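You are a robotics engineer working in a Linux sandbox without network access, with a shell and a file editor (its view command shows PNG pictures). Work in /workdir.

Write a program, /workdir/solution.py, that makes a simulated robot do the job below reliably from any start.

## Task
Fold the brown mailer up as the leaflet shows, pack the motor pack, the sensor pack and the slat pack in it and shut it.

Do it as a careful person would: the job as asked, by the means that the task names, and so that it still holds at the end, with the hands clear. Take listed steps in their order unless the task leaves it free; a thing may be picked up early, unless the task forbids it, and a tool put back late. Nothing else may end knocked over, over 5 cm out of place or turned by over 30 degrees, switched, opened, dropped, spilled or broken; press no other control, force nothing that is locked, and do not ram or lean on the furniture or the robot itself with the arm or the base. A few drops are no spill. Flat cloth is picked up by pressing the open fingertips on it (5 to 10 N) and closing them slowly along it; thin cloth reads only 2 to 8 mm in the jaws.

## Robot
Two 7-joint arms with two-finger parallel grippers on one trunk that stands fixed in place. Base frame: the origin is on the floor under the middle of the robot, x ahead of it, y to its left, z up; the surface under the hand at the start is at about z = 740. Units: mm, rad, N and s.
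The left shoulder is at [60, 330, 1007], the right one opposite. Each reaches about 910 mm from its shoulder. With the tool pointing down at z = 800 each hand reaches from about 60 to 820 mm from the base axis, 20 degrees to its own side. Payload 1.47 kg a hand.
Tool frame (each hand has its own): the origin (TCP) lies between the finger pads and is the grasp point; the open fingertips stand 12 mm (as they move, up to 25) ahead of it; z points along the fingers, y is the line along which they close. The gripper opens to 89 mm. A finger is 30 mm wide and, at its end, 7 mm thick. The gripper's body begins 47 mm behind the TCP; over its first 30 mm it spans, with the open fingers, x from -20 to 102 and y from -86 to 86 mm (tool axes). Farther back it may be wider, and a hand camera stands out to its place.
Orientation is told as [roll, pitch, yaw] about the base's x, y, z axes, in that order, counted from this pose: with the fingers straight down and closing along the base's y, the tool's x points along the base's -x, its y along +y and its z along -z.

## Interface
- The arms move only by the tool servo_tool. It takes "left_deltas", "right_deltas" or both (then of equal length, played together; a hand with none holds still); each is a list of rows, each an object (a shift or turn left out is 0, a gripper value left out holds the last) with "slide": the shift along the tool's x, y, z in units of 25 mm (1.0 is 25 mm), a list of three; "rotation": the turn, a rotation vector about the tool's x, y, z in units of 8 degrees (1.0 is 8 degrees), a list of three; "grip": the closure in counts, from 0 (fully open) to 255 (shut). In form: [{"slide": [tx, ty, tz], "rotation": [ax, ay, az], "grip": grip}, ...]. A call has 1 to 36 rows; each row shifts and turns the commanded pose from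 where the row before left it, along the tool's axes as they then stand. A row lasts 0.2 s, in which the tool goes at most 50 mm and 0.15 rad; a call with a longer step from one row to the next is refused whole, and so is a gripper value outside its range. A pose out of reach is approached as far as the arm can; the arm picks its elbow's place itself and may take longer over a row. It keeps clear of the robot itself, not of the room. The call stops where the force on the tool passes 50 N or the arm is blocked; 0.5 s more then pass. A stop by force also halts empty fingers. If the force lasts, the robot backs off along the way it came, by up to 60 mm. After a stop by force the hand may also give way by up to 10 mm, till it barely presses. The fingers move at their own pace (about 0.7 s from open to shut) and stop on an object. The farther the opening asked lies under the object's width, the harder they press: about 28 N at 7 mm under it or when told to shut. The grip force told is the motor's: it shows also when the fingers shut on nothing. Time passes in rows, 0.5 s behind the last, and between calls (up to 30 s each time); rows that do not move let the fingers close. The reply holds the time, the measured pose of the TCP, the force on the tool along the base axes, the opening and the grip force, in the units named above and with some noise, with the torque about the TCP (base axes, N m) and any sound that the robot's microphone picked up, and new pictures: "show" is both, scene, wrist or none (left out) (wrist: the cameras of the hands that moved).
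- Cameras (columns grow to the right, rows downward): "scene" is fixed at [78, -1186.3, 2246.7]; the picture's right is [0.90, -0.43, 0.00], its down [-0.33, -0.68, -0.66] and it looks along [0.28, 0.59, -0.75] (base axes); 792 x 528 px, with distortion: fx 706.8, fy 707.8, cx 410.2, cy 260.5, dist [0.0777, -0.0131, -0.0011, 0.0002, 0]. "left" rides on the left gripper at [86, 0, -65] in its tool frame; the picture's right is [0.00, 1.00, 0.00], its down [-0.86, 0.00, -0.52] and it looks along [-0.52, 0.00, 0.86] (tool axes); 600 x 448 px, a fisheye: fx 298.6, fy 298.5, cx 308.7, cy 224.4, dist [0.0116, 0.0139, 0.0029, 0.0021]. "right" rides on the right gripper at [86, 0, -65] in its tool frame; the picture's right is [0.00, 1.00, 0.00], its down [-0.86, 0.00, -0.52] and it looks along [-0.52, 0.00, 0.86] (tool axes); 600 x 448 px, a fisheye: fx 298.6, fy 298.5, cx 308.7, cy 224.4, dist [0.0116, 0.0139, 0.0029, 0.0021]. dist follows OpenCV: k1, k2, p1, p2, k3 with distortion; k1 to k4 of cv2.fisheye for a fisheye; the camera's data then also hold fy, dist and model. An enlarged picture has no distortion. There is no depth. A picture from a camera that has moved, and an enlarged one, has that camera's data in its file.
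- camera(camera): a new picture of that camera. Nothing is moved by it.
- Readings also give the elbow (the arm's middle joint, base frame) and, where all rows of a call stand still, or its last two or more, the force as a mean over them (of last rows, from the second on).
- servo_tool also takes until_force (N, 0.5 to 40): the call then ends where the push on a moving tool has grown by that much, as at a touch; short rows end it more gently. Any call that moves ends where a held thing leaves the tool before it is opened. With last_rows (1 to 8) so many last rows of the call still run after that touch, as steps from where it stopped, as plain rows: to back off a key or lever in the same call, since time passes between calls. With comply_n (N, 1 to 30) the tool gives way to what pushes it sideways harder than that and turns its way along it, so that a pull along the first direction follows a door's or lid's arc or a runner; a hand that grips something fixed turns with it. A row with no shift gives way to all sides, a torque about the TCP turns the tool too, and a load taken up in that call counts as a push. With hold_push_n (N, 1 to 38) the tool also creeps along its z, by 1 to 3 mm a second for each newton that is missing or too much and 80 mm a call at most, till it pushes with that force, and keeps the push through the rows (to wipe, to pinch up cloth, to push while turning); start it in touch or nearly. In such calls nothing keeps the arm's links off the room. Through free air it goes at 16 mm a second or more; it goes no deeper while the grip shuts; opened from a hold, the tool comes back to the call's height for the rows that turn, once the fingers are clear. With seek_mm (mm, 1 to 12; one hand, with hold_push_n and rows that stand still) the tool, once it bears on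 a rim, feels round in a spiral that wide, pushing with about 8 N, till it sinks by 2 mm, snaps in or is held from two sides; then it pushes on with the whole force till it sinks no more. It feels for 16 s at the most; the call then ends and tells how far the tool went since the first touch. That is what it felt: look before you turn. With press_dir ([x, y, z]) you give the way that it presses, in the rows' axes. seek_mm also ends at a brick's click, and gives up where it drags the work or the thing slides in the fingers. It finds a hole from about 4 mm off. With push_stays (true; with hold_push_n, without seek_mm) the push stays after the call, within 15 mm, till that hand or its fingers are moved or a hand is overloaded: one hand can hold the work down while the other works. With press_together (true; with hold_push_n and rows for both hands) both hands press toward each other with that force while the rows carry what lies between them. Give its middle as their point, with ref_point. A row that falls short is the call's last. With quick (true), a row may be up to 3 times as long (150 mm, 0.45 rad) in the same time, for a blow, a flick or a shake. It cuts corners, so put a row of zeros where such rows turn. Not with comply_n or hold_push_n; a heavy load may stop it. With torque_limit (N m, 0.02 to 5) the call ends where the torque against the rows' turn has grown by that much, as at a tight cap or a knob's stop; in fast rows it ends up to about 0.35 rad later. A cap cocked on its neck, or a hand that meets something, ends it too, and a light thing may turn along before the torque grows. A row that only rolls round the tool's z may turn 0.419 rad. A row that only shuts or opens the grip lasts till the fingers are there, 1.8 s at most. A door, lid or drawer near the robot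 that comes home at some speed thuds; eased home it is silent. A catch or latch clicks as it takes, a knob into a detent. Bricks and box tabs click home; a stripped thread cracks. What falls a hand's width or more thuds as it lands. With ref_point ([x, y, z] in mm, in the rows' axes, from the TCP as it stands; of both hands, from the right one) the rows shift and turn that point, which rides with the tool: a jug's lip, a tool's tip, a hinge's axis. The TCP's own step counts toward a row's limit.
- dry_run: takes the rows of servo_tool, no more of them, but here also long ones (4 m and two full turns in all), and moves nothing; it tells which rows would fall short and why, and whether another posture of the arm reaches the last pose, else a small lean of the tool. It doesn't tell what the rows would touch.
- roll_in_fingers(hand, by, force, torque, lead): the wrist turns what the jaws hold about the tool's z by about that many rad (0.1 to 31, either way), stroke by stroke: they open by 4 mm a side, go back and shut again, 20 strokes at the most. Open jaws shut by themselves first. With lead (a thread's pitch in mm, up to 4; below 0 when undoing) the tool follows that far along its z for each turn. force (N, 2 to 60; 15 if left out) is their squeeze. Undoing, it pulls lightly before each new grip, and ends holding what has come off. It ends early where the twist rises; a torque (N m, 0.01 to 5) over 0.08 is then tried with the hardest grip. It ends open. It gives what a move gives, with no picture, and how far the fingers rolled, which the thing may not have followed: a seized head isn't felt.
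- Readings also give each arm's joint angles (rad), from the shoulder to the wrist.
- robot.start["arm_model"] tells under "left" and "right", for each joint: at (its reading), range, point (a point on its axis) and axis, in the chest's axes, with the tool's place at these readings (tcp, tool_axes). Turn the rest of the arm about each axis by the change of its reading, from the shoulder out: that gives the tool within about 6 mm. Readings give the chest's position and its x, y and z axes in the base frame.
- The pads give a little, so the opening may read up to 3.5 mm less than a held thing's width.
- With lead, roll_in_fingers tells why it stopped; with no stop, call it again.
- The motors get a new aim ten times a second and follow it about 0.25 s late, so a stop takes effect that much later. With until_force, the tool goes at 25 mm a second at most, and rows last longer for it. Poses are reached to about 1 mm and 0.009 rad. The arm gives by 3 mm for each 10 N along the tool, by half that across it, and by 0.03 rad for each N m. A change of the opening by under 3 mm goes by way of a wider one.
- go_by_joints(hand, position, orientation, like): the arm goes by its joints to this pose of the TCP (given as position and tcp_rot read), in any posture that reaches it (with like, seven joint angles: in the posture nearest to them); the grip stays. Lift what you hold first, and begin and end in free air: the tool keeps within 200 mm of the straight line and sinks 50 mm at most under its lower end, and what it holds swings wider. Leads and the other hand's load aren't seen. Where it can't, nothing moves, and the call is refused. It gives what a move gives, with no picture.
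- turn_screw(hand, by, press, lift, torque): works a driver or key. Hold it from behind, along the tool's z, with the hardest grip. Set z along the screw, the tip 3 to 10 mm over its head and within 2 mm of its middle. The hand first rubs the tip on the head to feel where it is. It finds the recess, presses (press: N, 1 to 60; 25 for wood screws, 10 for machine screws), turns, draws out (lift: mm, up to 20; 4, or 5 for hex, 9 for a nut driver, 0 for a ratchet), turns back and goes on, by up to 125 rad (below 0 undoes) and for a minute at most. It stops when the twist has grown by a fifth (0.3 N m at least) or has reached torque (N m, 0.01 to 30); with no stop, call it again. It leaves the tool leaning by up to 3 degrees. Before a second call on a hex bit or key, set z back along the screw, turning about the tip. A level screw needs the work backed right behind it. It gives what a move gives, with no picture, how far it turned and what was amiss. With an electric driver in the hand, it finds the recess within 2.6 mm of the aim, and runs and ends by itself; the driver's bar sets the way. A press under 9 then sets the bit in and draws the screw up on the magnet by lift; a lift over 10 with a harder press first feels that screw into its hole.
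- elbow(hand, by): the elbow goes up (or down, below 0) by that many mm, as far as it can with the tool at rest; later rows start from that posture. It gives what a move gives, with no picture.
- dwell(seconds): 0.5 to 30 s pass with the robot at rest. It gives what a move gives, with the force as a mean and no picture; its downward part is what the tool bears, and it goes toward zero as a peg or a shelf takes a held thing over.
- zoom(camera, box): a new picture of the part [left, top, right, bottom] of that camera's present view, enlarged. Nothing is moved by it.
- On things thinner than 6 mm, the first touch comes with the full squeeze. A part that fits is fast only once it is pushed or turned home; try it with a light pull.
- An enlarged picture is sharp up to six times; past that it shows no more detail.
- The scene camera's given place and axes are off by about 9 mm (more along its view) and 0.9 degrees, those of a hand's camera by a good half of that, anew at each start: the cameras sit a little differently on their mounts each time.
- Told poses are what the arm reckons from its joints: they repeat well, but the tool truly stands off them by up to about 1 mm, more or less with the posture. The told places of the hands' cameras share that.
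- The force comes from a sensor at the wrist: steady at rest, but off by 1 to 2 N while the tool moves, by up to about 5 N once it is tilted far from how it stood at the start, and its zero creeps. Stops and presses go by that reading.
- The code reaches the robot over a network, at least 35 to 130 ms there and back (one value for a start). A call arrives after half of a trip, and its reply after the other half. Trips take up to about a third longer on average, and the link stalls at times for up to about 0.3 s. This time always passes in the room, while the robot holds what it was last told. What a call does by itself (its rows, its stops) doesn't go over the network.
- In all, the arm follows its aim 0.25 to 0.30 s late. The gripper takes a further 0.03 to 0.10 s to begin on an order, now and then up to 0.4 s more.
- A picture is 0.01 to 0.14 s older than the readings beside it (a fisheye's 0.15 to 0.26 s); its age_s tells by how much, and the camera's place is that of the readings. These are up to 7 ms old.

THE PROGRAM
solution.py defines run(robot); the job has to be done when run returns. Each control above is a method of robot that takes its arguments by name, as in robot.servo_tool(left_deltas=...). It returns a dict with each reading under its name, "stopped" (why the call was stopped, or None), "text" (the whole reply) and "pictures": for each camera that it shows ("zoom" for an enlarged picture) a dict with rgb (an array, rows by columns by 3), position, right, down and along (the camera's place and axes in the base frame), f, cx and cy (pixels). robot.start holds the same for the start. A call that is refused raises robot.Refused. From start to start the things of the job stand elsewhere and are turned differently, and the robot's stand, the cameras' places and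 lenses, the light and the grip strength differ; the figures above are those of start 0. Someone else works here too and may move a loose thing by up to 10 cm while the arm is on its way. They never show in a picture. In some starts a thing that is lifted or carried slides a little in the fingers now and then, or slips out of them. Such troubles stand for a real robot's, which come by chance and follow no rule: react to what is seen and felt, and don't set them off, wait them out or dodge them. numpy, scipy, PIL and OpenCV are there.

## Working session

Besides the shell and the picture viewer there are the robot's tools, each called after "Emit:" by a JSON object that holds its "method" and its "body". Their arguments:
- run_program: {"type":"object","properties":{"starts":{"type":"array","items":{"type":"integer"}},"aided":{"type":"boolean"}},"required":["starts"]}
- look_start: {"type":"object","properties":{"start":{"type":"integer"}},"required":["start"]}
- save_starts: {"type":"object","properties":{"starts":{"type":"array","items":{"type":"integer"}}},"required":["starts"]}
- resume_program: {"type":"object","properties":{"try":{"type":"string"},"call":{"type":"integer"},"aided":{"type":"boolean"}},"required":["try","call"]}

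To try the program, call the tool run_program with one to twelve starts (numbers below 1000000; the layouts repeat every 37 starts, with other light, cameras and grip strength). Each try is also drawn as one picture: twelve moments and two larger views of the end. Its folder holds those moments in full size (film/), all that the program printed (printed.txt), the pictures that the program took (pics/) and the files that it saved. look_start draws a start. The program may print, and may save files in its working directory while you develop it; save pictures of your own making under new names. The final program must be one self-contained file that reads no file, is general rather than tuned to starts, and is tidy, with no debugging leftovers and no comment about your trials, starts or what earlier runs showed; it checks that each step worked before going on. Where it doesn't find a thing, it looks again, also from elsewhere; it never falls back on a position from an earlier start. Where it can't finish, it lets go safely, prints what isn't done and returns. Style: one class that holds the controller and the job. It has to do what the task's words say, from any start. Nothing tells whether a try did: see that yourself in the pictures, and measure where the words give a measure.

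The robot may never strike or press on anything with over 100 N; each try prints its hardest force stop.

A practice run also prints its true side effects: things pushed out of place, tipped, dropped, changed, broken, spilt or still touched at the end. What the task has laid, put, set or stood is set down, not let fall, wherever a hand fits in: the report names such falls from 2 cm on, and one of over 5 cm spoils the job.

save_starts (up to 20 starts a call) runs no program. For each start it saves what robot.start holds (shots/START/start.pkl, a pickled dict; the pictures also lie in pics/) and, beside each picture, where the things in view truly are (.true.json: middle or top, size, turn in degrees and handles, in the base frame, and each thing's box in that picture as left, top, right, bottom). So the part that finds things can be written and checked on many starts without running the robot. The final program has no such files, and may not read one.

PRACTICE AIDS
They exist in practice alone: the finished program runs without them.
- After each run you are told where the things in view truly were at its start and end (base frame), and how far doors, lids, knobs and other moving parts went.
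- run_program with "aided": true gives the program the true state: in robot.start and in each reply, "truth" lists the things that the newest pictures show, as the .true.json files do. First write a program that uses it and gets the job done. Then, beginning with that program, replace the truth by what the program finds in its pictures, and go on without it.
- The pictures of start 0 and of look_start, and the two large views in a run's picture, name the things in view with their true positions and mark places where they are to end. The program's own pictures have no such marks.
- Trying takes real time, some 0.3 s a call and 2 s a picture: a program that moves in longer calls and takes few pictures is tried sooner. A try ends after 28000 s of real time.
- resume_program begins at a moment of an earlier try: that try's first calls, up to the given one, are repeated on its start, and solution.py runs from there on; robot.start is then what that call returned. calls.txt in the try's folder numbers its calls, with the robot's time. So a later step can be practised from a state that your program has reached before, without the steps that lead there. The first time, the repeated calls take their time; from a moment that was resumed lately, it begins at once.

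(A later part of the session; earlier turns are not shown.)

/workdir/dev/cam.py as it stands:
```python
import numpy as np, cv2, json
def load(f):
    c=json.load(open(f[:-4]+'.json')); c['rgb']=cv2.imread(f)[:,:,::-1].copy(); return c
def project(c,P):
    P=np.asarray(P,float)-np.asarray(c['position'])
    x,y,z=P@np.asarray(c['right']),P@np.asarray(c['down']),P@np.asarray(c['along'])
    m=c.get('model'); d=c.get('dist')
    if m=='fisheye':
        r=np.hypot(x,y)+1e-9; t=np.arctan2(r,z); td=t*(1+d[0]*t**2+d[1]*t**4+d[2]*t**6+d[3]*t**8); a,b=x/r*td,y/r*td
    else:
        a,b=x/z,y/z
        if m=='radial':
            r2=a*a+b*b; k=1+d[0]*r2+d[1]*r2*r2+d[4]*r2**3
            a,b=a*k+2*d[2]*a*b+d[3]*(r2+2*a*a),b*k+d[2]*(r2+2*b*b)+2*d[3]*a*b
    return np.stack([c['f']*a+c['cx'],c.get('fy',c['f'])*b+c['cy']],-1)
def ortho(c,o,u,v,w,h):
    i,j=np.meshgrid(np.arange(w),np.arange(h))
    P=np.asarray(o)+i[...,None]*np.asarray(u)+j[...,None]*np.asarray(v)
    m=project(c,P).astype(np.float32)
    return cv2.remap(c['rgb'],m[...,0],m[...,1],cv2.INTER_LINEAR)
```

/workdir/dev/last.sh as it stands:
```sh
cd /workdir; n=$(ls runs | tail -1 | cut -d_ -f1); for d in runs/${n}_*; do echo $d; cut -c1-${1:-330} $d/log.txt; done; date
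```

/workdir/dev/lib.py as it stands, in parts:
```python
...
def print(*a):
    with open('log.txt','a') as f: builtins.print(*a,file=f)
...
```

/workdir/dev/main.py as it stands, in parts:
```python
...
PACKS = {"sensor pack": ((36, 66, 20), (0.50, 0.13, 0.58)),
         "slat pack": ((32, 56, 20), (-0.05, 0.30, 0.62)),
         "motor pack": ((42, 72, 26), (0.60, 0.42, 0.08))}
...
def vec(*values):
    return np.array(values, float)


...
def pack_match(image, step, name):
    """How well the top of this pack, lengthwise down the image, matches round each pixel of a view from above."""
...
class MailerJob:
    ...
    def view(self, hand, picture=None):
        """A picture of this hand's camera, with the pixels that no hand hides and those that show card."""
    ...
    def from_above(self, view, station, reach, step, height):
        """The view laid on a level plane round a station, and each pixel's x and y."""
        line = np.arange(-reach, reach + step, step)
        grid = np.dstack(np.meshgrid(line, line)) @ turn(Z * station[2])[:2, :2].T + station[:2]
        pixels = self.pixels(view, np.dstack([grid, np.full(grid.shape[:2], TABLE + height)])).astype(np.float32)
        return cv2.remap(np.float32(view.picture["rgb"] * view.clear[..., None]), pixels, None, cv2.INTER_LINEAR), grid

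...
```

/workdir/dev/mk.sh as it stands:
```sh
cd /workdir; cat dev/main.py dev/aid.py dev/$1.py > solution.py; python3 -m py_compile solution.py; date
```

```bash
cd /workdir; cat dev/mock.py dev/c2.py; cat dev/check.py
```

```text
"""kinematic dry run of the whole plan: reach, j7, hand-hand, hand-room, hand-mailer in flights"""
import sys,pickle,importlib.util,os
import check
from check import np,vec,turn,Z,Rotation,TOOL_DOWN,Pose,ik,dist,gp
os.chdir('/tmp'); open('log.txt','w')
spec=importlib.util.spec_from_file_location('sol','/workdir/solution.py'); S=importlib.util.module_from_spec(spec); spec.loader.exec_module(S)
class Rob:
    class Refused(Exception): pass
    def __init__(s,n):
        s.start=pickle.load(open(f'/workdir/shots/{n}/start.pkl','rb')); s.r={k:v for k,v in s.start.items() if k!='pictures'}; s.r.update(stopped=None,text=''); s.worst={}
    def pose(s,h): return Pose(vec(*s.r[h+'_position']),Rotation.from_euler('xyz',s.r[h+'_tcp_rot']).as_matrix()@TOOL_DOWN,s.r[h+'_opening'])
    def note(s,k,v,lim,x=''):
        if v<lim and v<s.worst.get(k,(1e9,))[0]: s.worst[k]=(round(v,1),x)
    def servo_tool(s,**a):
        f=sys._getframe(1); st=[]
        while f: st.append(f.f_code.co_name); f=f.f_back
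        who=[n for n in st if n not in('f','send','move','fly','press','rise','together','touch','look','hold','grip')][0]
        H=[h for h in('left','right') if h+'_deltas' in a]; j=s.job
        for i in range(len(a[H[0]+'_deltas'])):
            for h in H:
                r=a[h+'_deltas'][i]; p=s.pose(h); assert np.linalg.norm(r['slide'])<=2 and np.linalg.norm(r['rotation'])*8<8.59,(who,r)
                s.r[h+'_position']=p.p+p.R@r['slide']*25; s.r[h+'_tcp_rot']=Rotation.from_matrix(p.R@turn(vec(*r['rotation'])*8)@TOOL_DOWN).as_euler('xyz'); s.r[h+'_opening']=88.8*(1-r['grip']/255)
            s.r['clock']=round(s.r['clock']+.2,1)
            if i%2 and i<len(a[H[0]+'_deltas'])-1: continue
            k=(j.step,who)
            s.note(k+('hands',),dist(s.pose('left'),gp(s.pose('right')),())[0],20)
            for h in H:
                p=s.pose(h); q,e=ik(h,p); s.note(k+(h,'reach'),-e,-2,((p.p-j.origin)@turn(Z*j.yaw)).round()); s.note(k+(h,'j7'),3.14-abs(q[6]),.2)
                if j.room is not None:
                    G=gp(p)-vec(*j.room,740)
                    for n,lo,hi in(('basket',(0,-1100,0),(520,-765,85)),('shirt',(178,-245,0),(418,-25,42)),('leaflet',(528,-1100,0),(630,-505,350)),('pack',(44,-71,0),(116,-29,26))):
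                        if n!='pack' or j.step not in('park','motor','sensor','slat','wing1','wing2','flap'): s.note(k+(h,n),np.maximum(lo-G,G-hi).max(1).min(),12)
                if ('fly' in st or 'look' in st):
                    d=dist(p,np.vstack(S.mailer_outlines(j.station,{**j.folds,**j.exp})),()); s.note(k+(h,'mailer'),d[0],1.5,d[1])
        s.r['clock']+=.6
        return dict(s.r)
    def dwell(s,seconds): s.r['clock']+=seconds; return dict(s.r)
    def camera(s,camera): return dict(pictures=s.start['pictures'],text='')
class Dry(S.Aid):
    exp={}; loud=1e9
    def find_mailer(s,views,guess,folds,turns):
        s.found=(s.first if s.station is None else guess),folds,0.03; return s.found
    def survey(s,expected=None,*a,**k):
        s.exp=expected or {}; r=super().survey(expected,*a,**k); s.exp={}; return r
    def fit(s,v,st,f,**k): return st,f
    def view(s,*a): return None
    def find_corner(s,v): return vec(197,285)+s.d
    def find_pack(s,v,name,*a): return vec(.2,*s.P[name])
    def pick(s,name,*a):
        super().pick(name,*a); return True
    def set_down(s,name,pose,*a):
        s.P[name]=vec(*pose.p[:2],90); return super().set_down(name,pose,*a)
if __name__=='__main__':
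  for arg in sys.argv[1:]:
    dx,dy,x,y,yaw=eval(arg); r=Rob(0); j=r.job=Dry(r); j.d=vec(dx,dy); j.first=vec(x,y,yaw)
    j.P={'motor pack':vec(430+dx,dy-60,10),'sensor pack':vec(450+dx,dy+100,60),'slat pack':vec(430+dx,dy+200,120)}
    j.go(); print(arg,'%.0f s'%r.r['clock'],j.robot.n,'calls')
    for k,v in r.worst.items(): print('  ',*k,*v)
  print(*[l for l in open('log.txt') if 'FAIL' in l])
from check import *
import main
class J(MailerJob):
    def together(s,P):
        for h,p in P.items():
            s.aim[h]=p[-1]
            for q in p[::3]+p[-1:]:
                G=gp(q)-vec(*s.room,740)
                for n,lo,hi in(('basket',(0,-1100,0),(520,-765,85)),('shirt',(178,-245,0),(418,-25,42))):
                    d=np.maximum(lo-G,G-hi).max(1).min()
                    if d<s.w.get(n,(3,))[0]: s.w[n]=(round(d),h,(q.p[:2]-s.room).round())
    def touch(s,*a): pass
    def survey(s): s.log.append(s.station.round())
def go(dx,dy,x,y,yaw):
    j=J(Fake); j.room=vec(357+dx,285+dy); j.station=vec(x,y,yaw); j.log=[]; j.w={}
    try: j.lay_blank(); ok=True
    except RuntimeError: ok=False
    return ok,j
if __name__=='__main__':
    for a in((50,-50,639,-279,126),(0,-100,577,-309,-150)):
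        ok,j=go(*a); print(ok,j.log,j.w)
    rng=np.random.default_rng(0); n=0
    while n<150:
        dx,dy=rng.choice([0,0,0,50,50,100]),rng.choice([-100,-50,0,0,50,100]); a=(dx,dy,round(rng.uniform(455,640)),round(rng.uniform(-290,-105)+dy),round(rng.uniform(-180,180)))
        P=np.vstack(mailer_outlines(a[2:],{}))[:,:2]-(dx,dy)
        if P[:,1].min()<-478 or P[:,0].max()>885 or np.any((P[:,0]>535)&(P[:,1]>40)) or P[:,0].min()<300 or a[3]<-340: continue
        n+=1; ok,j=go(*a)
        if not ok or len(j.log)>3 or any(v[0]<-3 for v in j.w.values()): print(np.array(a),ok,len(j.log),j.log[-1],j.w)
import sys,pickle; sys.path.insert(0,'/workdir/dev')
from main import *
import lib
np.set_printoptions(precision=1,suppress=True,linewidth=200)
def mir(p): return [(-x,y) for x,y in p]
PAN={'base':(None,(0,0),(1,0),[(-88,-54),(88,-54),(88,54),(-88,54)]),
'fw':('base',(0,-54),(-1,0),[(-86,-54),(86,-54),(86,-114.5),(-86,-114.5)]),
'bw':('base',(0,54),(1,0),[(-86,54),(86,54),(86,115),(-86,115)]),
'l':('bw',(0,115.2),(1,0),[(-78,115),(78,115),(78,220),(-78,220)]),
'tf':('l',(0,219.4),(1,0),[(-72.5,219),(72.5,219),(72.5,262),(60,275),(-60,275),(-72.5,262)])}
for s,n in((1,'r'),(-1,'l')):
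    f=(lambda p:p) if s>0 else mir
    ear=[(85,56.5),(135,56.5),(135,97),(111,111),(85,112)]
    PAN[n+'fe']=('fw',(85*s,0),(0,-s),f([(x,-y) for x,y in ear])); PAN[n+'be']=('bw',(85*s,0),(0,-s),f(ear))
    PAN[n+'lw']=('l',(77.2*s,0),(0,-s),f([(77,117),(92,121),(104,128),(118,143),(129,162),(129,195),(77,212.5)]))
    PAN[n+'ow']=('base',(88.3*s,0),(0,-s),f([(88,-55.5),(150,-55.5),(150,55.5),(88,55.5)]))
    PAN[n+'wt']=(n+'ow',(149.3*s,0),(0,-s),f([(149,-51.5),(156,-51.5),(156,51.5),(149,51.5)]))
    PAN[n+'iw']=(n+'wt',(156*s,0),(0,-s),f([(156,-51.5),(217,-48.5),(217,48.5),(156,51.5)]))
def samp(poly):
    P=np.array(poly,np.float32); pts=[np.linspace(a,b,int(np.linalg.norm(a-b)/2)+2) for a,b in zip(P,np.roll(P,-1,0))]
    g=[(x,y) for x in np.arange(P[:,0].min(),P[:,0].max(),4) for y in np.arange(P[:,1].min(),P[:,1].max(),4) if cv2.pointPolygonTest(P,(float(x),float(y)),False)>0]
    q=np.vstack(pts+([np.array(g)] if g else [])); return np.c_[q,np.full(len(q),1.4)]
PTS={n:samp(v[3]) for n,v in PAN.items()}
def cloud(ang):
    T={};out={}
    for n,(par,pv,ax,_) in PAN.items():
        R,t=T.get(par,(np.eye(3),np.zeros(3))); Q=turn(vec(*ax,0)*ang.get(n,0)); pv=vec(*pv,1.4)
        T[n]=(R@Q,t+R@(pv-Q@pv)); out[n]=PTS[n]@T[n][0].T+T[n][1]
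    return out
def boxes(w):
    a=tip_ahead(w); B=[('body',(-20,-54,-100),(32,54,-47)),('body2',(-36,-52,-150),(38,52,-100)),('wrist',(-42,-42,-290),(42,42,-150)),('box',(-58,-18,-126),(-33,18,-81)),('cam',(77,-15,-101),(114,15,-64)),('stalk',(38,-6,-128),(80,6,-92))]
    for s in(1,-1):
        def b(n,x,y0,y1,z0,z1): B.append((n,(-x,min(s*y0,s*y1),z0),(x,max(s*y0,s*y1),z1)))
        b('pad',15.5,w/2,w/2+6,a-40,a); b('pad',8,w/2,w/2+13.5,a-40,a-9); b('knuckle',14,w/2+2,w/2+24,a-58,a-42); b('link',7,w/2+15,58+w*0.315,a-72-w*.2,a-57)
    return B
def dist(pose,P,skip=('pad',)):
    L=(P-pose.p)@pose.R; best=(1e9,'')
    for n,lo,hi in boxes(pose.opening):
        if n in skip: continue
        d=np.maximum(np.array(lo)-L,L-np.array(hi)); d=(np.linalg.norm(np.maximum(d,0),axis=1)+np.minimum(d.max(1),0)).min()
        best=min(best,(d,n))
    return best
def gp(pose,skip=()):
    g=np.stack(np.meshgrid(*[np.linspace(0,1,5)]*3),-1).reshape(-1,3)
    return np.vstack([np.array(lo)+g*(np.array(hi)-lo) for n,lo,hi in boxes(pose.opening) if n not in skip])@pose.R.T+pose.p
ARMS={h:lib.Arm(lib.ARM,h) for h in('left','right')}
def ik(h,pose):
    a=ARMS[h]; sg=-1 if h=='left' else 1
    w=pose.p-247*pose.R[:,2]-a.pt[0]; q=vec(sg*np.arctan2(w[1],w[0]),0.3,0,1.8,0,0.9,0)
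    for k in range(60):
        p0,Q,P,A=a.fk(q); e=np.r_[(pose.p-p0)/300,pose.R[:,2]-Q[:,2]]
        J=np.r_[np.cross(A,p0-P).T/300,np.cross(A,Q[:,2]).T]; J[:,2]*=0.3
        d=J.T@np.linalg.solve(J@J.T+1e-3*np.eye(6),e); d[2]*=.3; q+=d*min(1,.3/(abs(d).max()+1e-9)); q[3]=max(q[3],.45)
    Q=a.fk(q)[1]; x=Q.T@pose.R[:,0]; q[6]=wrap(q[6]+sg*np.arctan2(x[1],x[0]),2*np.pi)
    return q,np.linalg.norm(e)*300
class Fake: start=pickle.load(open('/workdir/shots/31/start.pkl','rb'))
def job(x=432,y=-125,yaw=-90):
    j=MailerJob(Fake); j.origin=vec(x,y,740); j.yaw=yaw; j.table=740.; return j
def report(j,h,pose,ang,other=None,tag='',touch=()):
    C={n:j.origin+P@turn(Z*j.yaw).T for n,P in cloud(ang).items()}
    ds=sorted((*dist(pose,P,('pad',) if n in touch else ()),n) for n,P in C.items())[:2]
    q,e=ik(h,pose)
    print(tag,' '.join('%s-%s %.0f'%(b,n,d) for d,b,n in ds),'| tab %.0f'%(gp(pose,('pad',))[:,2].min()-740),'| oth %.0f %s'%dist(pose,gp(other),()) if other else '','| q4-7',q[3:],'ERR %.0f'%e if e>2 else '')
```

```bash
cd /workdir; sh dev/mk.sh t1; cd dev; time python3 mock.py 0,0,571,-218,-111
```

```text
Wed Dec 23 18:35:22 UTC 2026
0,0,571,-218,-111 733 s 331 calls
   ears1 fold_ears left shirt 2.3 
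   ears1 fold_ears hands 18.1 
   lid crease_lid hands 13.3 
   press press_lid left mailer -2.5 pad

real	0m21.383s
user	0m21.325s
sys	0m0.100s
```

Emit:
{"method": "run_program", "body": {"starts": [12,31,9], "aided": true}}

```text
start 12: the program ran to its end; ended at 122 s after 71 calls; force stops 0; side effects: none; picture: runs/044_start12/film.png
truly, at the start (base frame, mm): brown mailer middle [590.0, -333.0, 741.0], turned -105.0 degrees; motor pack middle [455.0, 160.0, 753.0], turned -135.0 degrees; brown mailer inside top [594.0, -334.0, 743.0], turned -105.0 degrees; sensor pack middle [412.0, 78.0, 750.0], turned 90.0 degrees; slat pack middle [428.0, -192.0, 750.0], turned 130.0 degrees; brown mailer right front ear middle [482.0, -416.0, 741.0], turned to -0.0 degrees (shut 90.0, open 0.0); brown mailer front wall middle [509.0, -311.0, 741.0], turned to 0.0 degrees (shut 90.0, open 0.0); brown mailer right outer wall middle [559.0, -448.0, 741.0], turned to -0.0 degrees (shut 90.0, open 0.0); brown mailer right wall top middle [550.0, -481.0, 741.0], turned to 0.0 degrees (shut 90.0, open 0.0); brown mailer right inner wall middle [542.0, -513.0, 741.0], turned to 0.0 degrees (shut 90.0, open 0.0); folded pink t-shirt middle [650.0, 47.0, 771.0], turned -89.0 degrees; brown mailer left front ear middle [538.0, -206.0, 741.0], turned to -0.0 degrees (shut 90.0, open 0.0); folded pink t-shirt middle [658.0, 52.0, 750.0], turned -91.0 degrees; brown mailer right back ear middle [642.0, -460.0, 741.0], turned to 0.0 degrees (shut 90.0, open 0.0); brown mailer back wall middle [672.0, -355.0, 741.0], turned to -0.0 degrees (shut 90.0, open 0.0); brown mailer left outer wall middle [621.0, -218.0, 741.0], turned to -0.0 degrees (shut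 90.0, open 0.0)
truly, at the end (base frame, mm): brown mailer middle [434.0, -219.0, 742.0], turned -91.0 degrees; motor pack middle [455.0, 160.0, 753.0], turned -135.0 degrees; brown mailer inside top [438.0, -219.0, 743.0], turned -91.0 degrees; sensor pack middle [399.0, 246.0, 750.0], turned 90.0 degrees; slat pack middle [397.0, 337.0, 750.0], turned -90.0 degrees; folded pink t-shirt middle [649.0, 51.0, 771.0], turned -91.0 degrees; brown mailer left inner wall middle [438.0, -33.0, 742.0], turned to -0.0 degrees (shut 90.0, open 0.0); brown mailer right inner wall middle [430.0, -405.0, 742.0], turned to 0.0 degrees (shut 90.0, open 0.0); brown mailer right wall top middle [431.0, -372.0, 742.0], turned to 0.0 degrees (shut 90.0, open 0.0); brown mailer right back ear middle [515.0, -330.0, 742.0], turned to 0.0 degrees (shut 90.0, open 0.0); brown mailer left wall top middle [438.0, -66.0, 742.0], turned to 0.0 degrees (shut 90.0, open 0.0); brown mailer left back ear middle [520.0, -113.0, 742.0], turned to 0.0 degrees (shut 90.0, open 0.0); brown mailer right outer wall middle [431.0, -338.0, 742.0], turned to -0.0 degrees (shut 90.0, open 0.0); brown mailer left outer wall middle [437.0, -100.0, 742.0], turned to 0.0 degrees (shut 90.0, open 0.0); folded pink t-shirt middle [658.0, 53.0, 750.0], turned -94.0 degrees; brown mailer right lid wing middle [600.0, -323.0, 742.0], turned to 0.0 degrees (shut 90.0, open 0.0)
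truly, parts that move: brown mailer right front ear turns from 90 (shut) to 0 (open) degrees: -0 at the start, -0 to -0 on the way, 0 at the end; brown mailer front wall turns from 90 (shut) to 0 (open) degrees: 0 at the start, 0 to 0 on the way, -0 at the end; brown mailer right outer wall turns from 90 (shut) to 0 (open) degrees: -0 at the start, -0 to -0 on the way, -0 at the end; brown mailer right wall top turns from 90 (shut) to 0 (open) degrees: 0 at the start, 0 to 0 on the way, 0 at the end; brown mailer right inner wall turns from 90 (shut) to 0 (open) degrees: 0 at the start, 0 to 0 on the way, 0 at the end; brown mailer left front ear turns from 90 (shut) to 0 (open) degrees: -0 at the start, -0 to -0 on the way, 0 at the end; brown mailer right back ear turns from 90 (shut) to 0 (open) degrees: 0 at the start, 0 to 0 on the way, 0 at the end; brown mailer back wall turns from 90 (shut) to 0 (open) degrees: -0 at the start, -0 to -0 on the way, 0 at the end

start 31: the program ran to its end; ended at 94 s after 69 calls; force stops 0; side effects: none; picture: runs/044_start31/film.png
truly, at the start (base frame, mm): brown mailer middle [544.0, -112.0, 741.0], turned -92.0 degrees; motor pack middle [556.0, 264.0, 753.0], turned -161.0 degrees; brown mailer inside top [548.0, -112.0, 743.0], turned -92.0 degrees; sensor pack middle [478.0, 60.0, 750.0], turned 175.0 degrees; slat pack middle [524.0, 177.0, 750.0], turned -113.0 degrees; brown mailer right front ear middle [456.0, -217.0, 741.0], turned to -0.0 degrees (shut 90.0, open 0.0); brown mailer front wall middle [460.0, -108.0, 741.0], turned to -0.0 degrees (shut 90.0, open 0.0); brown mailer right outer wall middle [539.0, -230.0, 741.0], turned to -0.0 degrees (shut 90.0, open 0.0);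 brown mailer right wall top middle [537.0, -264.0, 741.0], turned to 0.0 degrees (shut 90.0, open 0.0); brown mailer right inner wall middle [536.0, -297.0, 741.0], turned to 0.0 degrees (shut 90.0, open 0.0); brown mailer left front ear middle [465.0, 1.0, 741.0], turned to -0.0 degrees (shut 90.0, open 0.0); brown mailer right back ear middle [622.0, -224.0, 741.0], turned to 0.0 degrees (shut 90.0, open 0.0); brown mailer back wall middle [628.0, -115.0, 741.0], turned to -0.0 degrees (shut 90.0, open 0.0); brown mailer left outer wall middle [549.0, 7.0, 741.0], turned to -0.0 degrees (shut 90.0, open 0.0); brown mailer left wall top middle [550.0, 41.0, 741.0], turned to 0.0 degrees (shut 90.0, open 0.0); brown mailer left inner wall middle [552.0, 74.0, 741.0], turned to 0.0 degrees (shut 90.0, open 0.0)
truly, at the end (base frame, mm): brown mailer middle [544.0, -112.0, 741.0], turned -92.0 degrees; motor pack middle [556.0, 264.0, 753.0], turned -161.0 degrees; brown mailer inside top [548.0, -112.0, 743.0], turned -92.0 degrees; sensor pack middle [478.0, 60.0, 750.0], turned 175.0 degrees; slat pack middle [524.0, 177.0, 750.0], turned -113.0 degrees; brown mailer left inner wall middle [552.0, 74.0, 741.0], turned to 0.0 degrees (shut 90.0, open 0.0); brown mailer left wall top middle [550.0, 41.0, 741.0], turned to 0.0 degrees (shut 90.0, open 0.0); brown mailer left outer wall middle [549.0, 7.0, 741.0], turned to -0.0 degrees (shut 90.0, open 0.0); brown mailer left front ear middle [465.0, 1.0, 741.0], turned to -0.0 degrees (shut 90.0, open 0.0); brown mailer left back ear middle [631.0, -7.0, 741.0], turned to 0.0 degrees (shut 90.0, open 0.0); folded pink t-shirt middle [750.0, 147.0, 771.0], turned -89.0 degrees; folded pink t-shirt middle [758.0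, 152.0, 750.0], turned -91.0 degrees; brown mailer left lid wing middle [716.0, -19.0, 741.0], turned to 0.0 degrees (shut 90.0, open 0.0); motor clamp middle [600.0, 455.0, 758.0], turned -90.0 degrees; brown mailer front wall middle [460.0, -108.0, 741.0], turned to -0.0 degrees (shut 90.0, open 0.0); brown mailer right inner wall middle [536.0, -297.0, 741.0], turned to 0.0 degrees (shut 90.0, open 0.0)
truly, parts that move: brown mailer right front ear turns from 90 (shut) to 0 (open) degrees: -0 at the start, -0 to -0 on the way, -0 at the end; brown mailer front wall turns from 90 (shut) to 0 (open) degrees: -0 at the start, -0 to -0 on the way, -0 at the end; brown mailer right outer wall turns from 90 (shut) to 0 (open) degrees: -0 at the start, -0 to -0 on the way, -0 at the end; brown mailer right wall top turns from 90 (shut) to 0 (open) degrees: 0 at the start, 0 to 0 on the way, 0 at the end; brown mailer right inner wall turns from 90 (shut) to 0 (open) degrees: 0 at the start, 0 to 0 on the way, 0 at the end; brown mailer left front ear turns from 90 (shut) to 0 (open) degrees: -0 at the start, -0 to -0 on the way, -0 at the end; brown mailer right back ear turns from 90 (shut) to 0 (open) degrees: 0 at the start, 0 to 0 on the way, 0 at the end; brown mailer back wall turns from 90 (shut) to 0 (open) degrees: -0 at the start, -0 to -0 on the way, -0 at the end

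start 9: the program ran to its end; ended at 176 s after 95 calls; force stops 0; side effects: none; picture: runs/044_start9/film.png
truly, at the start (base frame, mm): brown mailer middle [588.0, -286.0, 741.0], turned 39.0 degrees; motor pack middle [423.0, -5.0, 753.0], turned 72.0 degrees; brown mailer inside top [586.0, -283.0, 743.0], turned 39.0 degrees; sensor pack middle [446.0, 230.0, 750.0], turned 171.0 degrees; slat pack middle [451.0, 156.0, 750.0], turned -92.0 degrees; brown mailer left back ear middle [452.0, -289.0, 741.0], turned to 0.0 degrees (shut 90.0, open 0.0); brown mailer left outer wall middle [496.0, -361.0, 741.0], turned to -0.0 degrees (shut 90.0, open 0.0); brown mailer left wall top middle [469.0, -382.0, 741.0], turned to 0.0 degrees (shut 90.0, open 0.0); brown mailer left inner wall middle [443.0, -403.0, 741.0], turned to 0.0 degrees (shut 90.0, open 0.0); brown mailer back wall middle [535.0, -220.0, 741.0], turned to -0.0 degrees (shut 90.0, open 0.0); brown mailer left lid wing middle [406.0, -217.0, 741.0], turned to 0.0 degrees (shut 90.0, open 0.0); brown mailer left front ear middle [556.0, -419.0, 741.0], turned to -0.0 degrees (shut 90.0, open 0.0); folded pink t-shirt middle [650.0, 147.0, 771.0], turned -89.0 degrees; brown mailer lid middle [483.0, -155.0, 741.0], turned to -0.0 degrees (shut 90.0, open 0.0); brown mailer tuck flap middle [434.0, -94.0, 741.0], turned to -0.0 degrees (shut 90.0, open 0.0); brown mailer front wall middle [641.0, -351.0, 741.0], turned to 0.0 degrees (shut 90.0, open 0.0)
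truly, at the end (base frame, mm): brown mailer middle [437.0, -128.0, 742.0], turned -90.0 degrees; motor pack middle [438.0, 237.0, 753.0], turned 90.0 degrees; brown mailer inside top [441.0, -128.0, 743.0], turned -90.0 degrees; sensor pack middle [401.0, 343.0, 750.0], turned -90.0 degrees; slat pack middle [399.0, 432.0, 750.0], turned -90.0 degrees; folded pink t-shirt middle [650.0, 147.0, 771.0], turned -89.0 degrees; brown mailer right inner wall middle [437.0, -314.0, 742.0], turned to 0.0 degrees (shut 90.0, open 0.0); brown mailer left inner wall middle [438.0, 58.0, 742.0], turned to -0.0 degrees (shut 90.0, open 0.0); brown mailer right wall top middle [437.0, -281.0, 742.0], turned to 0.0 degrees (shut 90.0, open 0.0); brown mailer left wall top middle [438.0, 25.0, 742.0], turned to 0.1 degrees (shut 90.0, open 0.0); brown mailer right back ear middle [520.0, -237.0, 742.0], turned to 0.0 degrees (shut 90.0, open 0.0); brown mailer left back ear middle [521.0, -20.0, 742.0], turned to 0.0 degrees (shut 90.0, open 0.0); brown mailer right outer wall middle [437.0, -247.0, 742.0], turned to 0.0 degrees (shut 90.0, open 0.0); brown mailer left outer wall middle [438.0, -9.0, 742.0], turned to -0.0 degrees (shut 90.0, open 0.0); folded pink t-shirt middle [658.0, 152.0, 750.0], turned -91.0 degrees; brown mailer right lid wing middle [605.0, -228.0, 742.0], turned to 0.1 degrees (shut 90.0, open 0.0)
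truly, parts that move: brown mailer left back ear turns from 90 (shut) to 0 (open) degrees: 0 at the start, 0 to 0.1 on the way, 0 at the end; brown mailer left outer wall turns from 90 (shut) to 0 (open) degrees: -0 at the start, -0 to -0 on the way, -0 at the end; brown mailer left wall top turns from 90 (shut) to 0 (open) degrees: 0 at the start, 0 to 0.1 on the way, 0.1 at the end; brown mailer left inner wall turns from 90 (shut) to 0 (open) degrees: 0 at the start, 0 to 0 on the way, -0 at the end; brown mailer back wall turns from 90 (shut) to 0 (open) degrees: -0 at the start, -0 to -0 on the way, 0 at the end; brown mailer left lid wing turns from 90 (shut) to 0 (open) degrees: 0 at the start, 0 to 0 on the way, 0 at the end; brown mailer left front ear turns from 90 (shut) to 0 (open) degrees: -0 at the start, -0 to -0 on the way, 0 at the end; brown mailer lid turns from 90 (shut) to 0 (open) degrees: -0 at the start, -0 to -0 on the way, -0 at the end
```

```bash
cd /workdir; sh dev/last.sh
```

```text
runs/044_start12
look #16 19 [ 590 -333 -105]  e [-0.9 -0.7 -0.2] m0.02  
mount [1.8 5.  0.5 0.3 0.2 0.5] [ 4.6 -2.   5.6 -0.5 -0.2  0.6] room [356. 192.]
park #54 84 [ 590 -333 -105]  e [-0.8 -0.8 -0.1] m0.02  
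lay #63 106 [ 447 -220  -93]  e [-0.6 -0.5  0. ] m0.02  
lay #71 122 [ 434 -219  -91]  e [-0.5 -0.1 -0.1] m0.02  
runs/044_start31
look #17 27 [ 544 -112  -92]  e [ 0.8 -0.6  0.5] m0.02  
mount [-1.4 -2.6 -6.  -0.2  0.2  0.2] [ 4.9 -0.6  5.7 -0.1  0.3 -0.5] room [456. 292.]
  pack slat pack 130 0.014 [-188.2  106.2  -25. ] [524.0, 177.0, 750.0] 0
  pick failed ('slat pack', array([522.5, 179.5,  68. ]), False)
  pack motor pack 380 0.287 [-0.3  3.   0. ] [556.0, 264.0, 753.0] 0
  pack slat pack 130 0.013 [-189.   106.1  -25. ] [524.0, 177.0, 750.0] 0
  pick failed ('slat pack', array([523.5, 179.1,  68. ]), False)
  pack slat pack 130 0.015 [-189.5  105.3  -25. ] [524.0, 177.0, 750.0] 0
  pick failed ('slat pack', array([523.5, 179.3,  67. ]), False)
  pack slat pack 130 0.027 [-1.5  2.7 -9. ] [524.0, 177.0, 750.0] 0
  pick failed ('slat pack', array([522.5, 179.6,  67. ]), False)
  pack motor pack 380 0.268 [-0.3  3.1  2. ] [556.0, 264.0, 753.0] 0
  pack slat pack 130 0.014 [-189.   106.1  -25. ] [524.0, 177.0, 750.0] 0
  pick failed ('slat pack', array([523.5, 179.1,  68. ]), False)
  pack slat pack 130 0.013 [-190.8  106.6  -27. ] [524.0, 177.0, 750.0] 0
  pick failed ('slat pack', array([523.5, 179.3,  67. ]), False)
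  pack slat pack 130 0.033 [39.4 66.4 40. ] [524.0, 177.0, 750.0] 0
  pick failed ('slat pack', array([522.5, 179.6,  67. ]), False)
  pack slat pack 130 0.014 [-189.   105.5  -25. ] [524.0, 177.0, 750.0] 0
  pick failed ('slat pack', array([522.5, 179.5,  68. ]), False)
FAIL park 93.5 RuntimeError('the packs could not be moved out of the way') ['park_packs:627']
  . go 93.5 [ 544. -112.  -92.] 0 
runs/044_start9
look #17 27 [ 588 -286   39]  e [ 2.  -0.5 -0. ] m0.02  
mount [-3.6  3.9  9.  -0.2 -0.  -0.4] [ 4.3 -2.4 -8.6 -0.1  0.  -0.3] room [360. 288.]
park #69 112 [ 588 -286   39]  e [ 2.  -0.7 -0.1] m0.02  
lay #78 135 [ 528 -253  -17]  e [ 1.6 -0.9 -0. ] m0.02  
lay #87 159 [ 452 -138  -88]  e [ 1.8 -0.5  0. ] m0.02  
lay #95 176 [ 437 -128  -90]  e [ 2.1 -0.7  0.1] m0.02  
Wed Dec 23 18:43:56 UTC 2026
```

```bash
cd /workdir; tail -3 runs/044_start12/calls.txt | cut -c1-150; ls runs/044_start31 | head -30; cat > dev/vv.py <<'E'
import pickle,sys,cv2,numpy as np
def load(f):
    d=pickle.load(open(f,'rb'))
    d['views']=[(h,dict(p,rgb=cv2.imdecode(p['rgb'],1))) for h,p in d['views']]; return d
if __name__=='__main__':
    ims=[p['rgb'] for f in sys.argv[1:] for h,p in load(f)['views']]
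    ims+=[ims[0]*0]*(len(ims)%2)
    cv2.imwrite('/workdir/pics/a.png',np.vstack([np.hstack(ims[i:i+2]) for i in range(0,len(ims),2)])[...,::-1])
E
python3 dev/vv.py $(ls runs/044_start31/v*_p_* | head -2)
```

```text
69 122.2 s dwell
70 122.3 s camera
71 122.4 s camera
calls.txt
film
film.png
log.txt
pics
printed.txt
solution.py
state_look.pkl
v01_m_look.pkl
v02_m_look.pkl
v03_m_look.pkl
v04_p_park.pkl
v05_p_park.pkl
v06_p_park.pkl
v07_p_park.pkl
v08_p_park.pkl
v09_p_park.pkl
v10_p_park.pkl
v11_p_park.pkl
v12_p_park.pkl
v13_p_park.pkl
```

View /workdir/pics/a.png

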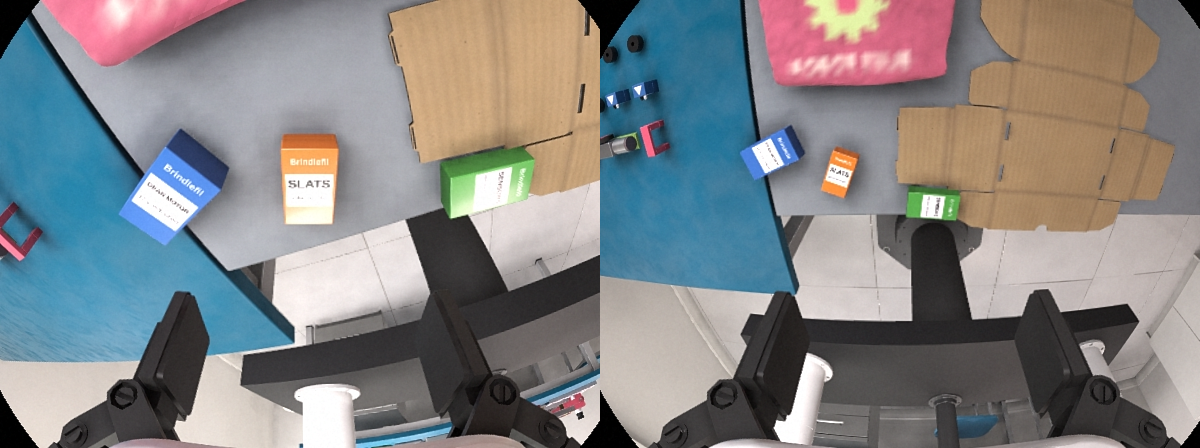

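```bash
cd /workdir; cat > dev/off.py <<'E'
import sys; sys.path.insert(0,'/workdir/dev')
from main import *
from vv import load
np.set_printoptions(precision=2,suppress=True,linewidth=200)
class Fake:
    def __init__(s,r): s.start=r
def job(f):
    d=load(f); j=MailerJob(Fake(d['views'][0][1]['reply'])); j.mount=d['mount']; j.room=d['room']; V=[]
    for h,p in d['views']:
        j.reply=p['reply']; V.append(j.view(h,p))
    return j,V,d
E
cat > /tmp/a.py <<'E'
import sys; sys.path.insert(0,'/workdir/dev')
from off import *
j,V,d=job('/workdir/runs/044_start31/v04_p_park.pkl'); v=V[0]
im,g=j.from_above(v,vec(524,177,67),175,1.0,20)
a=v.picture['rgb'].copy(); a[~v.clear]//=3
b=np.zeros((448,400,3),np.uint8); b[:351,:351]=im
cv2.imwrite('/workdir/pics/a.png',np.hstack([a,b])[...,::-1])
for yaw in(60,67,75,157):
  for st in(3.,1.):
    im,g=j.from_above(v,vec(524,177,yaw),174,st,20); m=pack_match(im,st,'slat pack'); c=len(m)//2; k=int(9/st); print(yaw,st,m[c-k:c+k,c-k:c+k].max(),im[c,c],im[c+int(21/st),c],im[c-int(21/st),c])
E
python3 /tmp/a.py
```

```text
60 3.0 0.0073992161018500095 [255. 255. 255.] [254.88 254.25 236.62] [245.98 181.16 119.47]
60 1.0 0.01083169177328885 [255. 255. 255.] [254.88 254.25 236.62] [245.98 181.16 119.47]
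67 3.0 0.005447871239778919 [255. 255. 255.] [254.79 254.79 242.02] [249.69 194.12 132.18]
67 1.0 0.0044151169805708365 [255. 255. 255.] [254.79 254.79 242.02] [249.69 194.12 132.18]
75 3.0 0.006716688238903558 [255. 255. 255.] [255.   255.   239.93] [248.   182.8  116.74]
75 1.0 0.007250519183118948 [255. 255. 255.] [255.   255.   239.93] [248.   182.8  116.74]
157 3.0 -0.008815931496423065 [255. 255. 255.] [129.   127.43 129.53] [152.94 151.06 154.5 ]
157 1.0 -0.012317869015941377 [255. 255. 255.] [129.   127.43 129.53] [152.94 151.06 154.5 ]
```

View /workdir/pics/a.png

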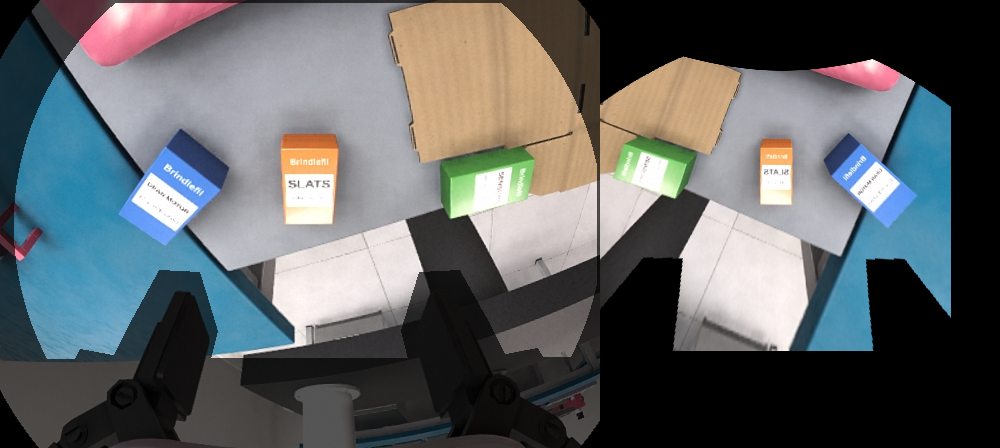

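```bash
cd /workdir; cat > /tmp/a.py <<'E'
import sys; sys.path.insert(0,'/workdir/dev')
from off import *
j,V,d=job('/workdir/runs/044_start31/v04_p_park.pkl'); v=V[0]
o=[]
for n in PACKS:
    t=d['T'][n]; im,g=j.from_above(v,vec(*t['centre'][:2],t['yaw']),50,.3,PACKS[n][0][2]); w,l,_=PACKS[n][0]; c=len(im)//2
    im=im.astype(np.uint8).copy(); cv2.rectangle(im,(int(c-w/.6),int(c-l/.6)),(int(c+w/.6),int(c+l/.6)),(255,0,0),1); o.append(im)
cv2.imwrite('/workdir/pics/a.png',np.hstack(o)[...,::-1])
E
python3 /tmp/a.py; cat dev/s3.py dev/s1.py
```

```text
from s1 import truth,pickle,np
from main import *
import os,time
np.set_printoptions(precision=2,suppress=True,linewidth=200)
class R: pass
M=[]
for n in sorted(map(int,os.listdir('/workdir/shots'))):
    T=truth(n); r=R(); r.start=pickle.load(open(f'/workdir/shots/{n}/start.pkl','rb')); j=MailerJob(r)
    t=time.time(); V=[j.view(h,r.start['pictures'][h]) for h in('left',)]
    sh=T.get('folded pink t-shirt'); j.room=vec(357 if sh is None else sh['centre'][0]-293,j.find_corner(V[0])[1])
    for k in PACKS:
        p=j.find_pack(V[0],k,j.room+(100,-200),380); e=p[1:3]-T[k]['centre'][:2]; M.append(p[0])
        if abs(e).max()>14 or p[0]<.08: print(n,k,'%.3f %s %.0f'%(p[0],e.round(),wrap(p[3]-T[k]['yaw'],180)),(p[1:3]-j.room).round())
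print(time.time()-t,np.percentile(M,[0,5,50,100]))
import sys,json,pickle,glob; sys.path.insert(0,'/workdir/dev')
from cam import *
import colorsys
np.set_printoptions(precision=2,suppress=True,linewidth=200)
def truth(n):
    T={}
    for f in glob.glob(f'/workdir/shots/{n}/pics/*.true.json'):
        for t in json.load(open(f))['things']: T.setdefault(t['name'],t)
    return T
def samp(c,t,pts,z):
    a=np.radians(t['yaw']); R=np.array([[np.cos(a),-np.sin(a)],[np.sin(a),np.cos(a)]])
    P=np.c_[np.array(pts)@R.T+t['centre'][:2],np.full(len(pts),z)]
    u=project(c,P).round().astype(int); ok=(u[:,0]>30)&(u[:,0]<570)&(u[:,1]>0)&(u[:,1]<270)
    return np.median(c['rgb'][u[ok,1],u[ok,0]],0) if ok.sum()>len(pts)/3 else None
if __name__=='__main__':
  S={}
  for n in sorted(map(int,__import__('os').listdir('/workdir/shots'))):
    T=truth(n); d=pickle.load(open(f'/workdir/shots/{n}/start.pkl','rb'))
    for h in('left','right'):
        c=d['pictures'][h]
        if n==0: print({k:v for k,v in c.items() if k!='rgb'})
        g=[(x,y) for x in range(-70,71,20) for y in range(-100,250,20)]
        S.setdefault('card',[]).append(samp(c,T['brown mailer'],g,743))
        S.setdefault('table',[]).append(samp(c,T['brown mailer'],[(s*x,y) for s in(1,-1) for x in(150,170,190) for y in(75,90,110,-70,-80)],740))
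        for k,l,z in(('motor',28,766),('sensor',26,760),('slat',22,760)):
            S.setdefault(k,[]).append(samp(c,T[k+' pack'],[(x,s*l) for s in(1,-1) for x in(-10,-5,0,5,10)],z))
        S.setdefault('teal',[]).append(samp(c,dict(yaw=0,centre=(400,420)),[(x,y) for x in(-50,0,50) for y in(0,30,60)],740))
  for k,v in S.items():
    v=np.array([x for x in v if x is not None]); hsv=np.array([colorsys.rgb_to_hsv(*x) for x in v])*(360,1,1)
    q=lambda a:np.percentile(a,[0,5,50,95,100])
    print(k,len(v),'H',q(hsv[:,0]).round(),'S',q(hsv[:,1]),'V',q(hsv[:,2]).round(),'\n    lnR/B',q(np.log((v[:,0]+1)/(v[:,2]+1))),'lnR/G',q(np.log((v[:,0]+1)/(v[:,1]+1))))
```

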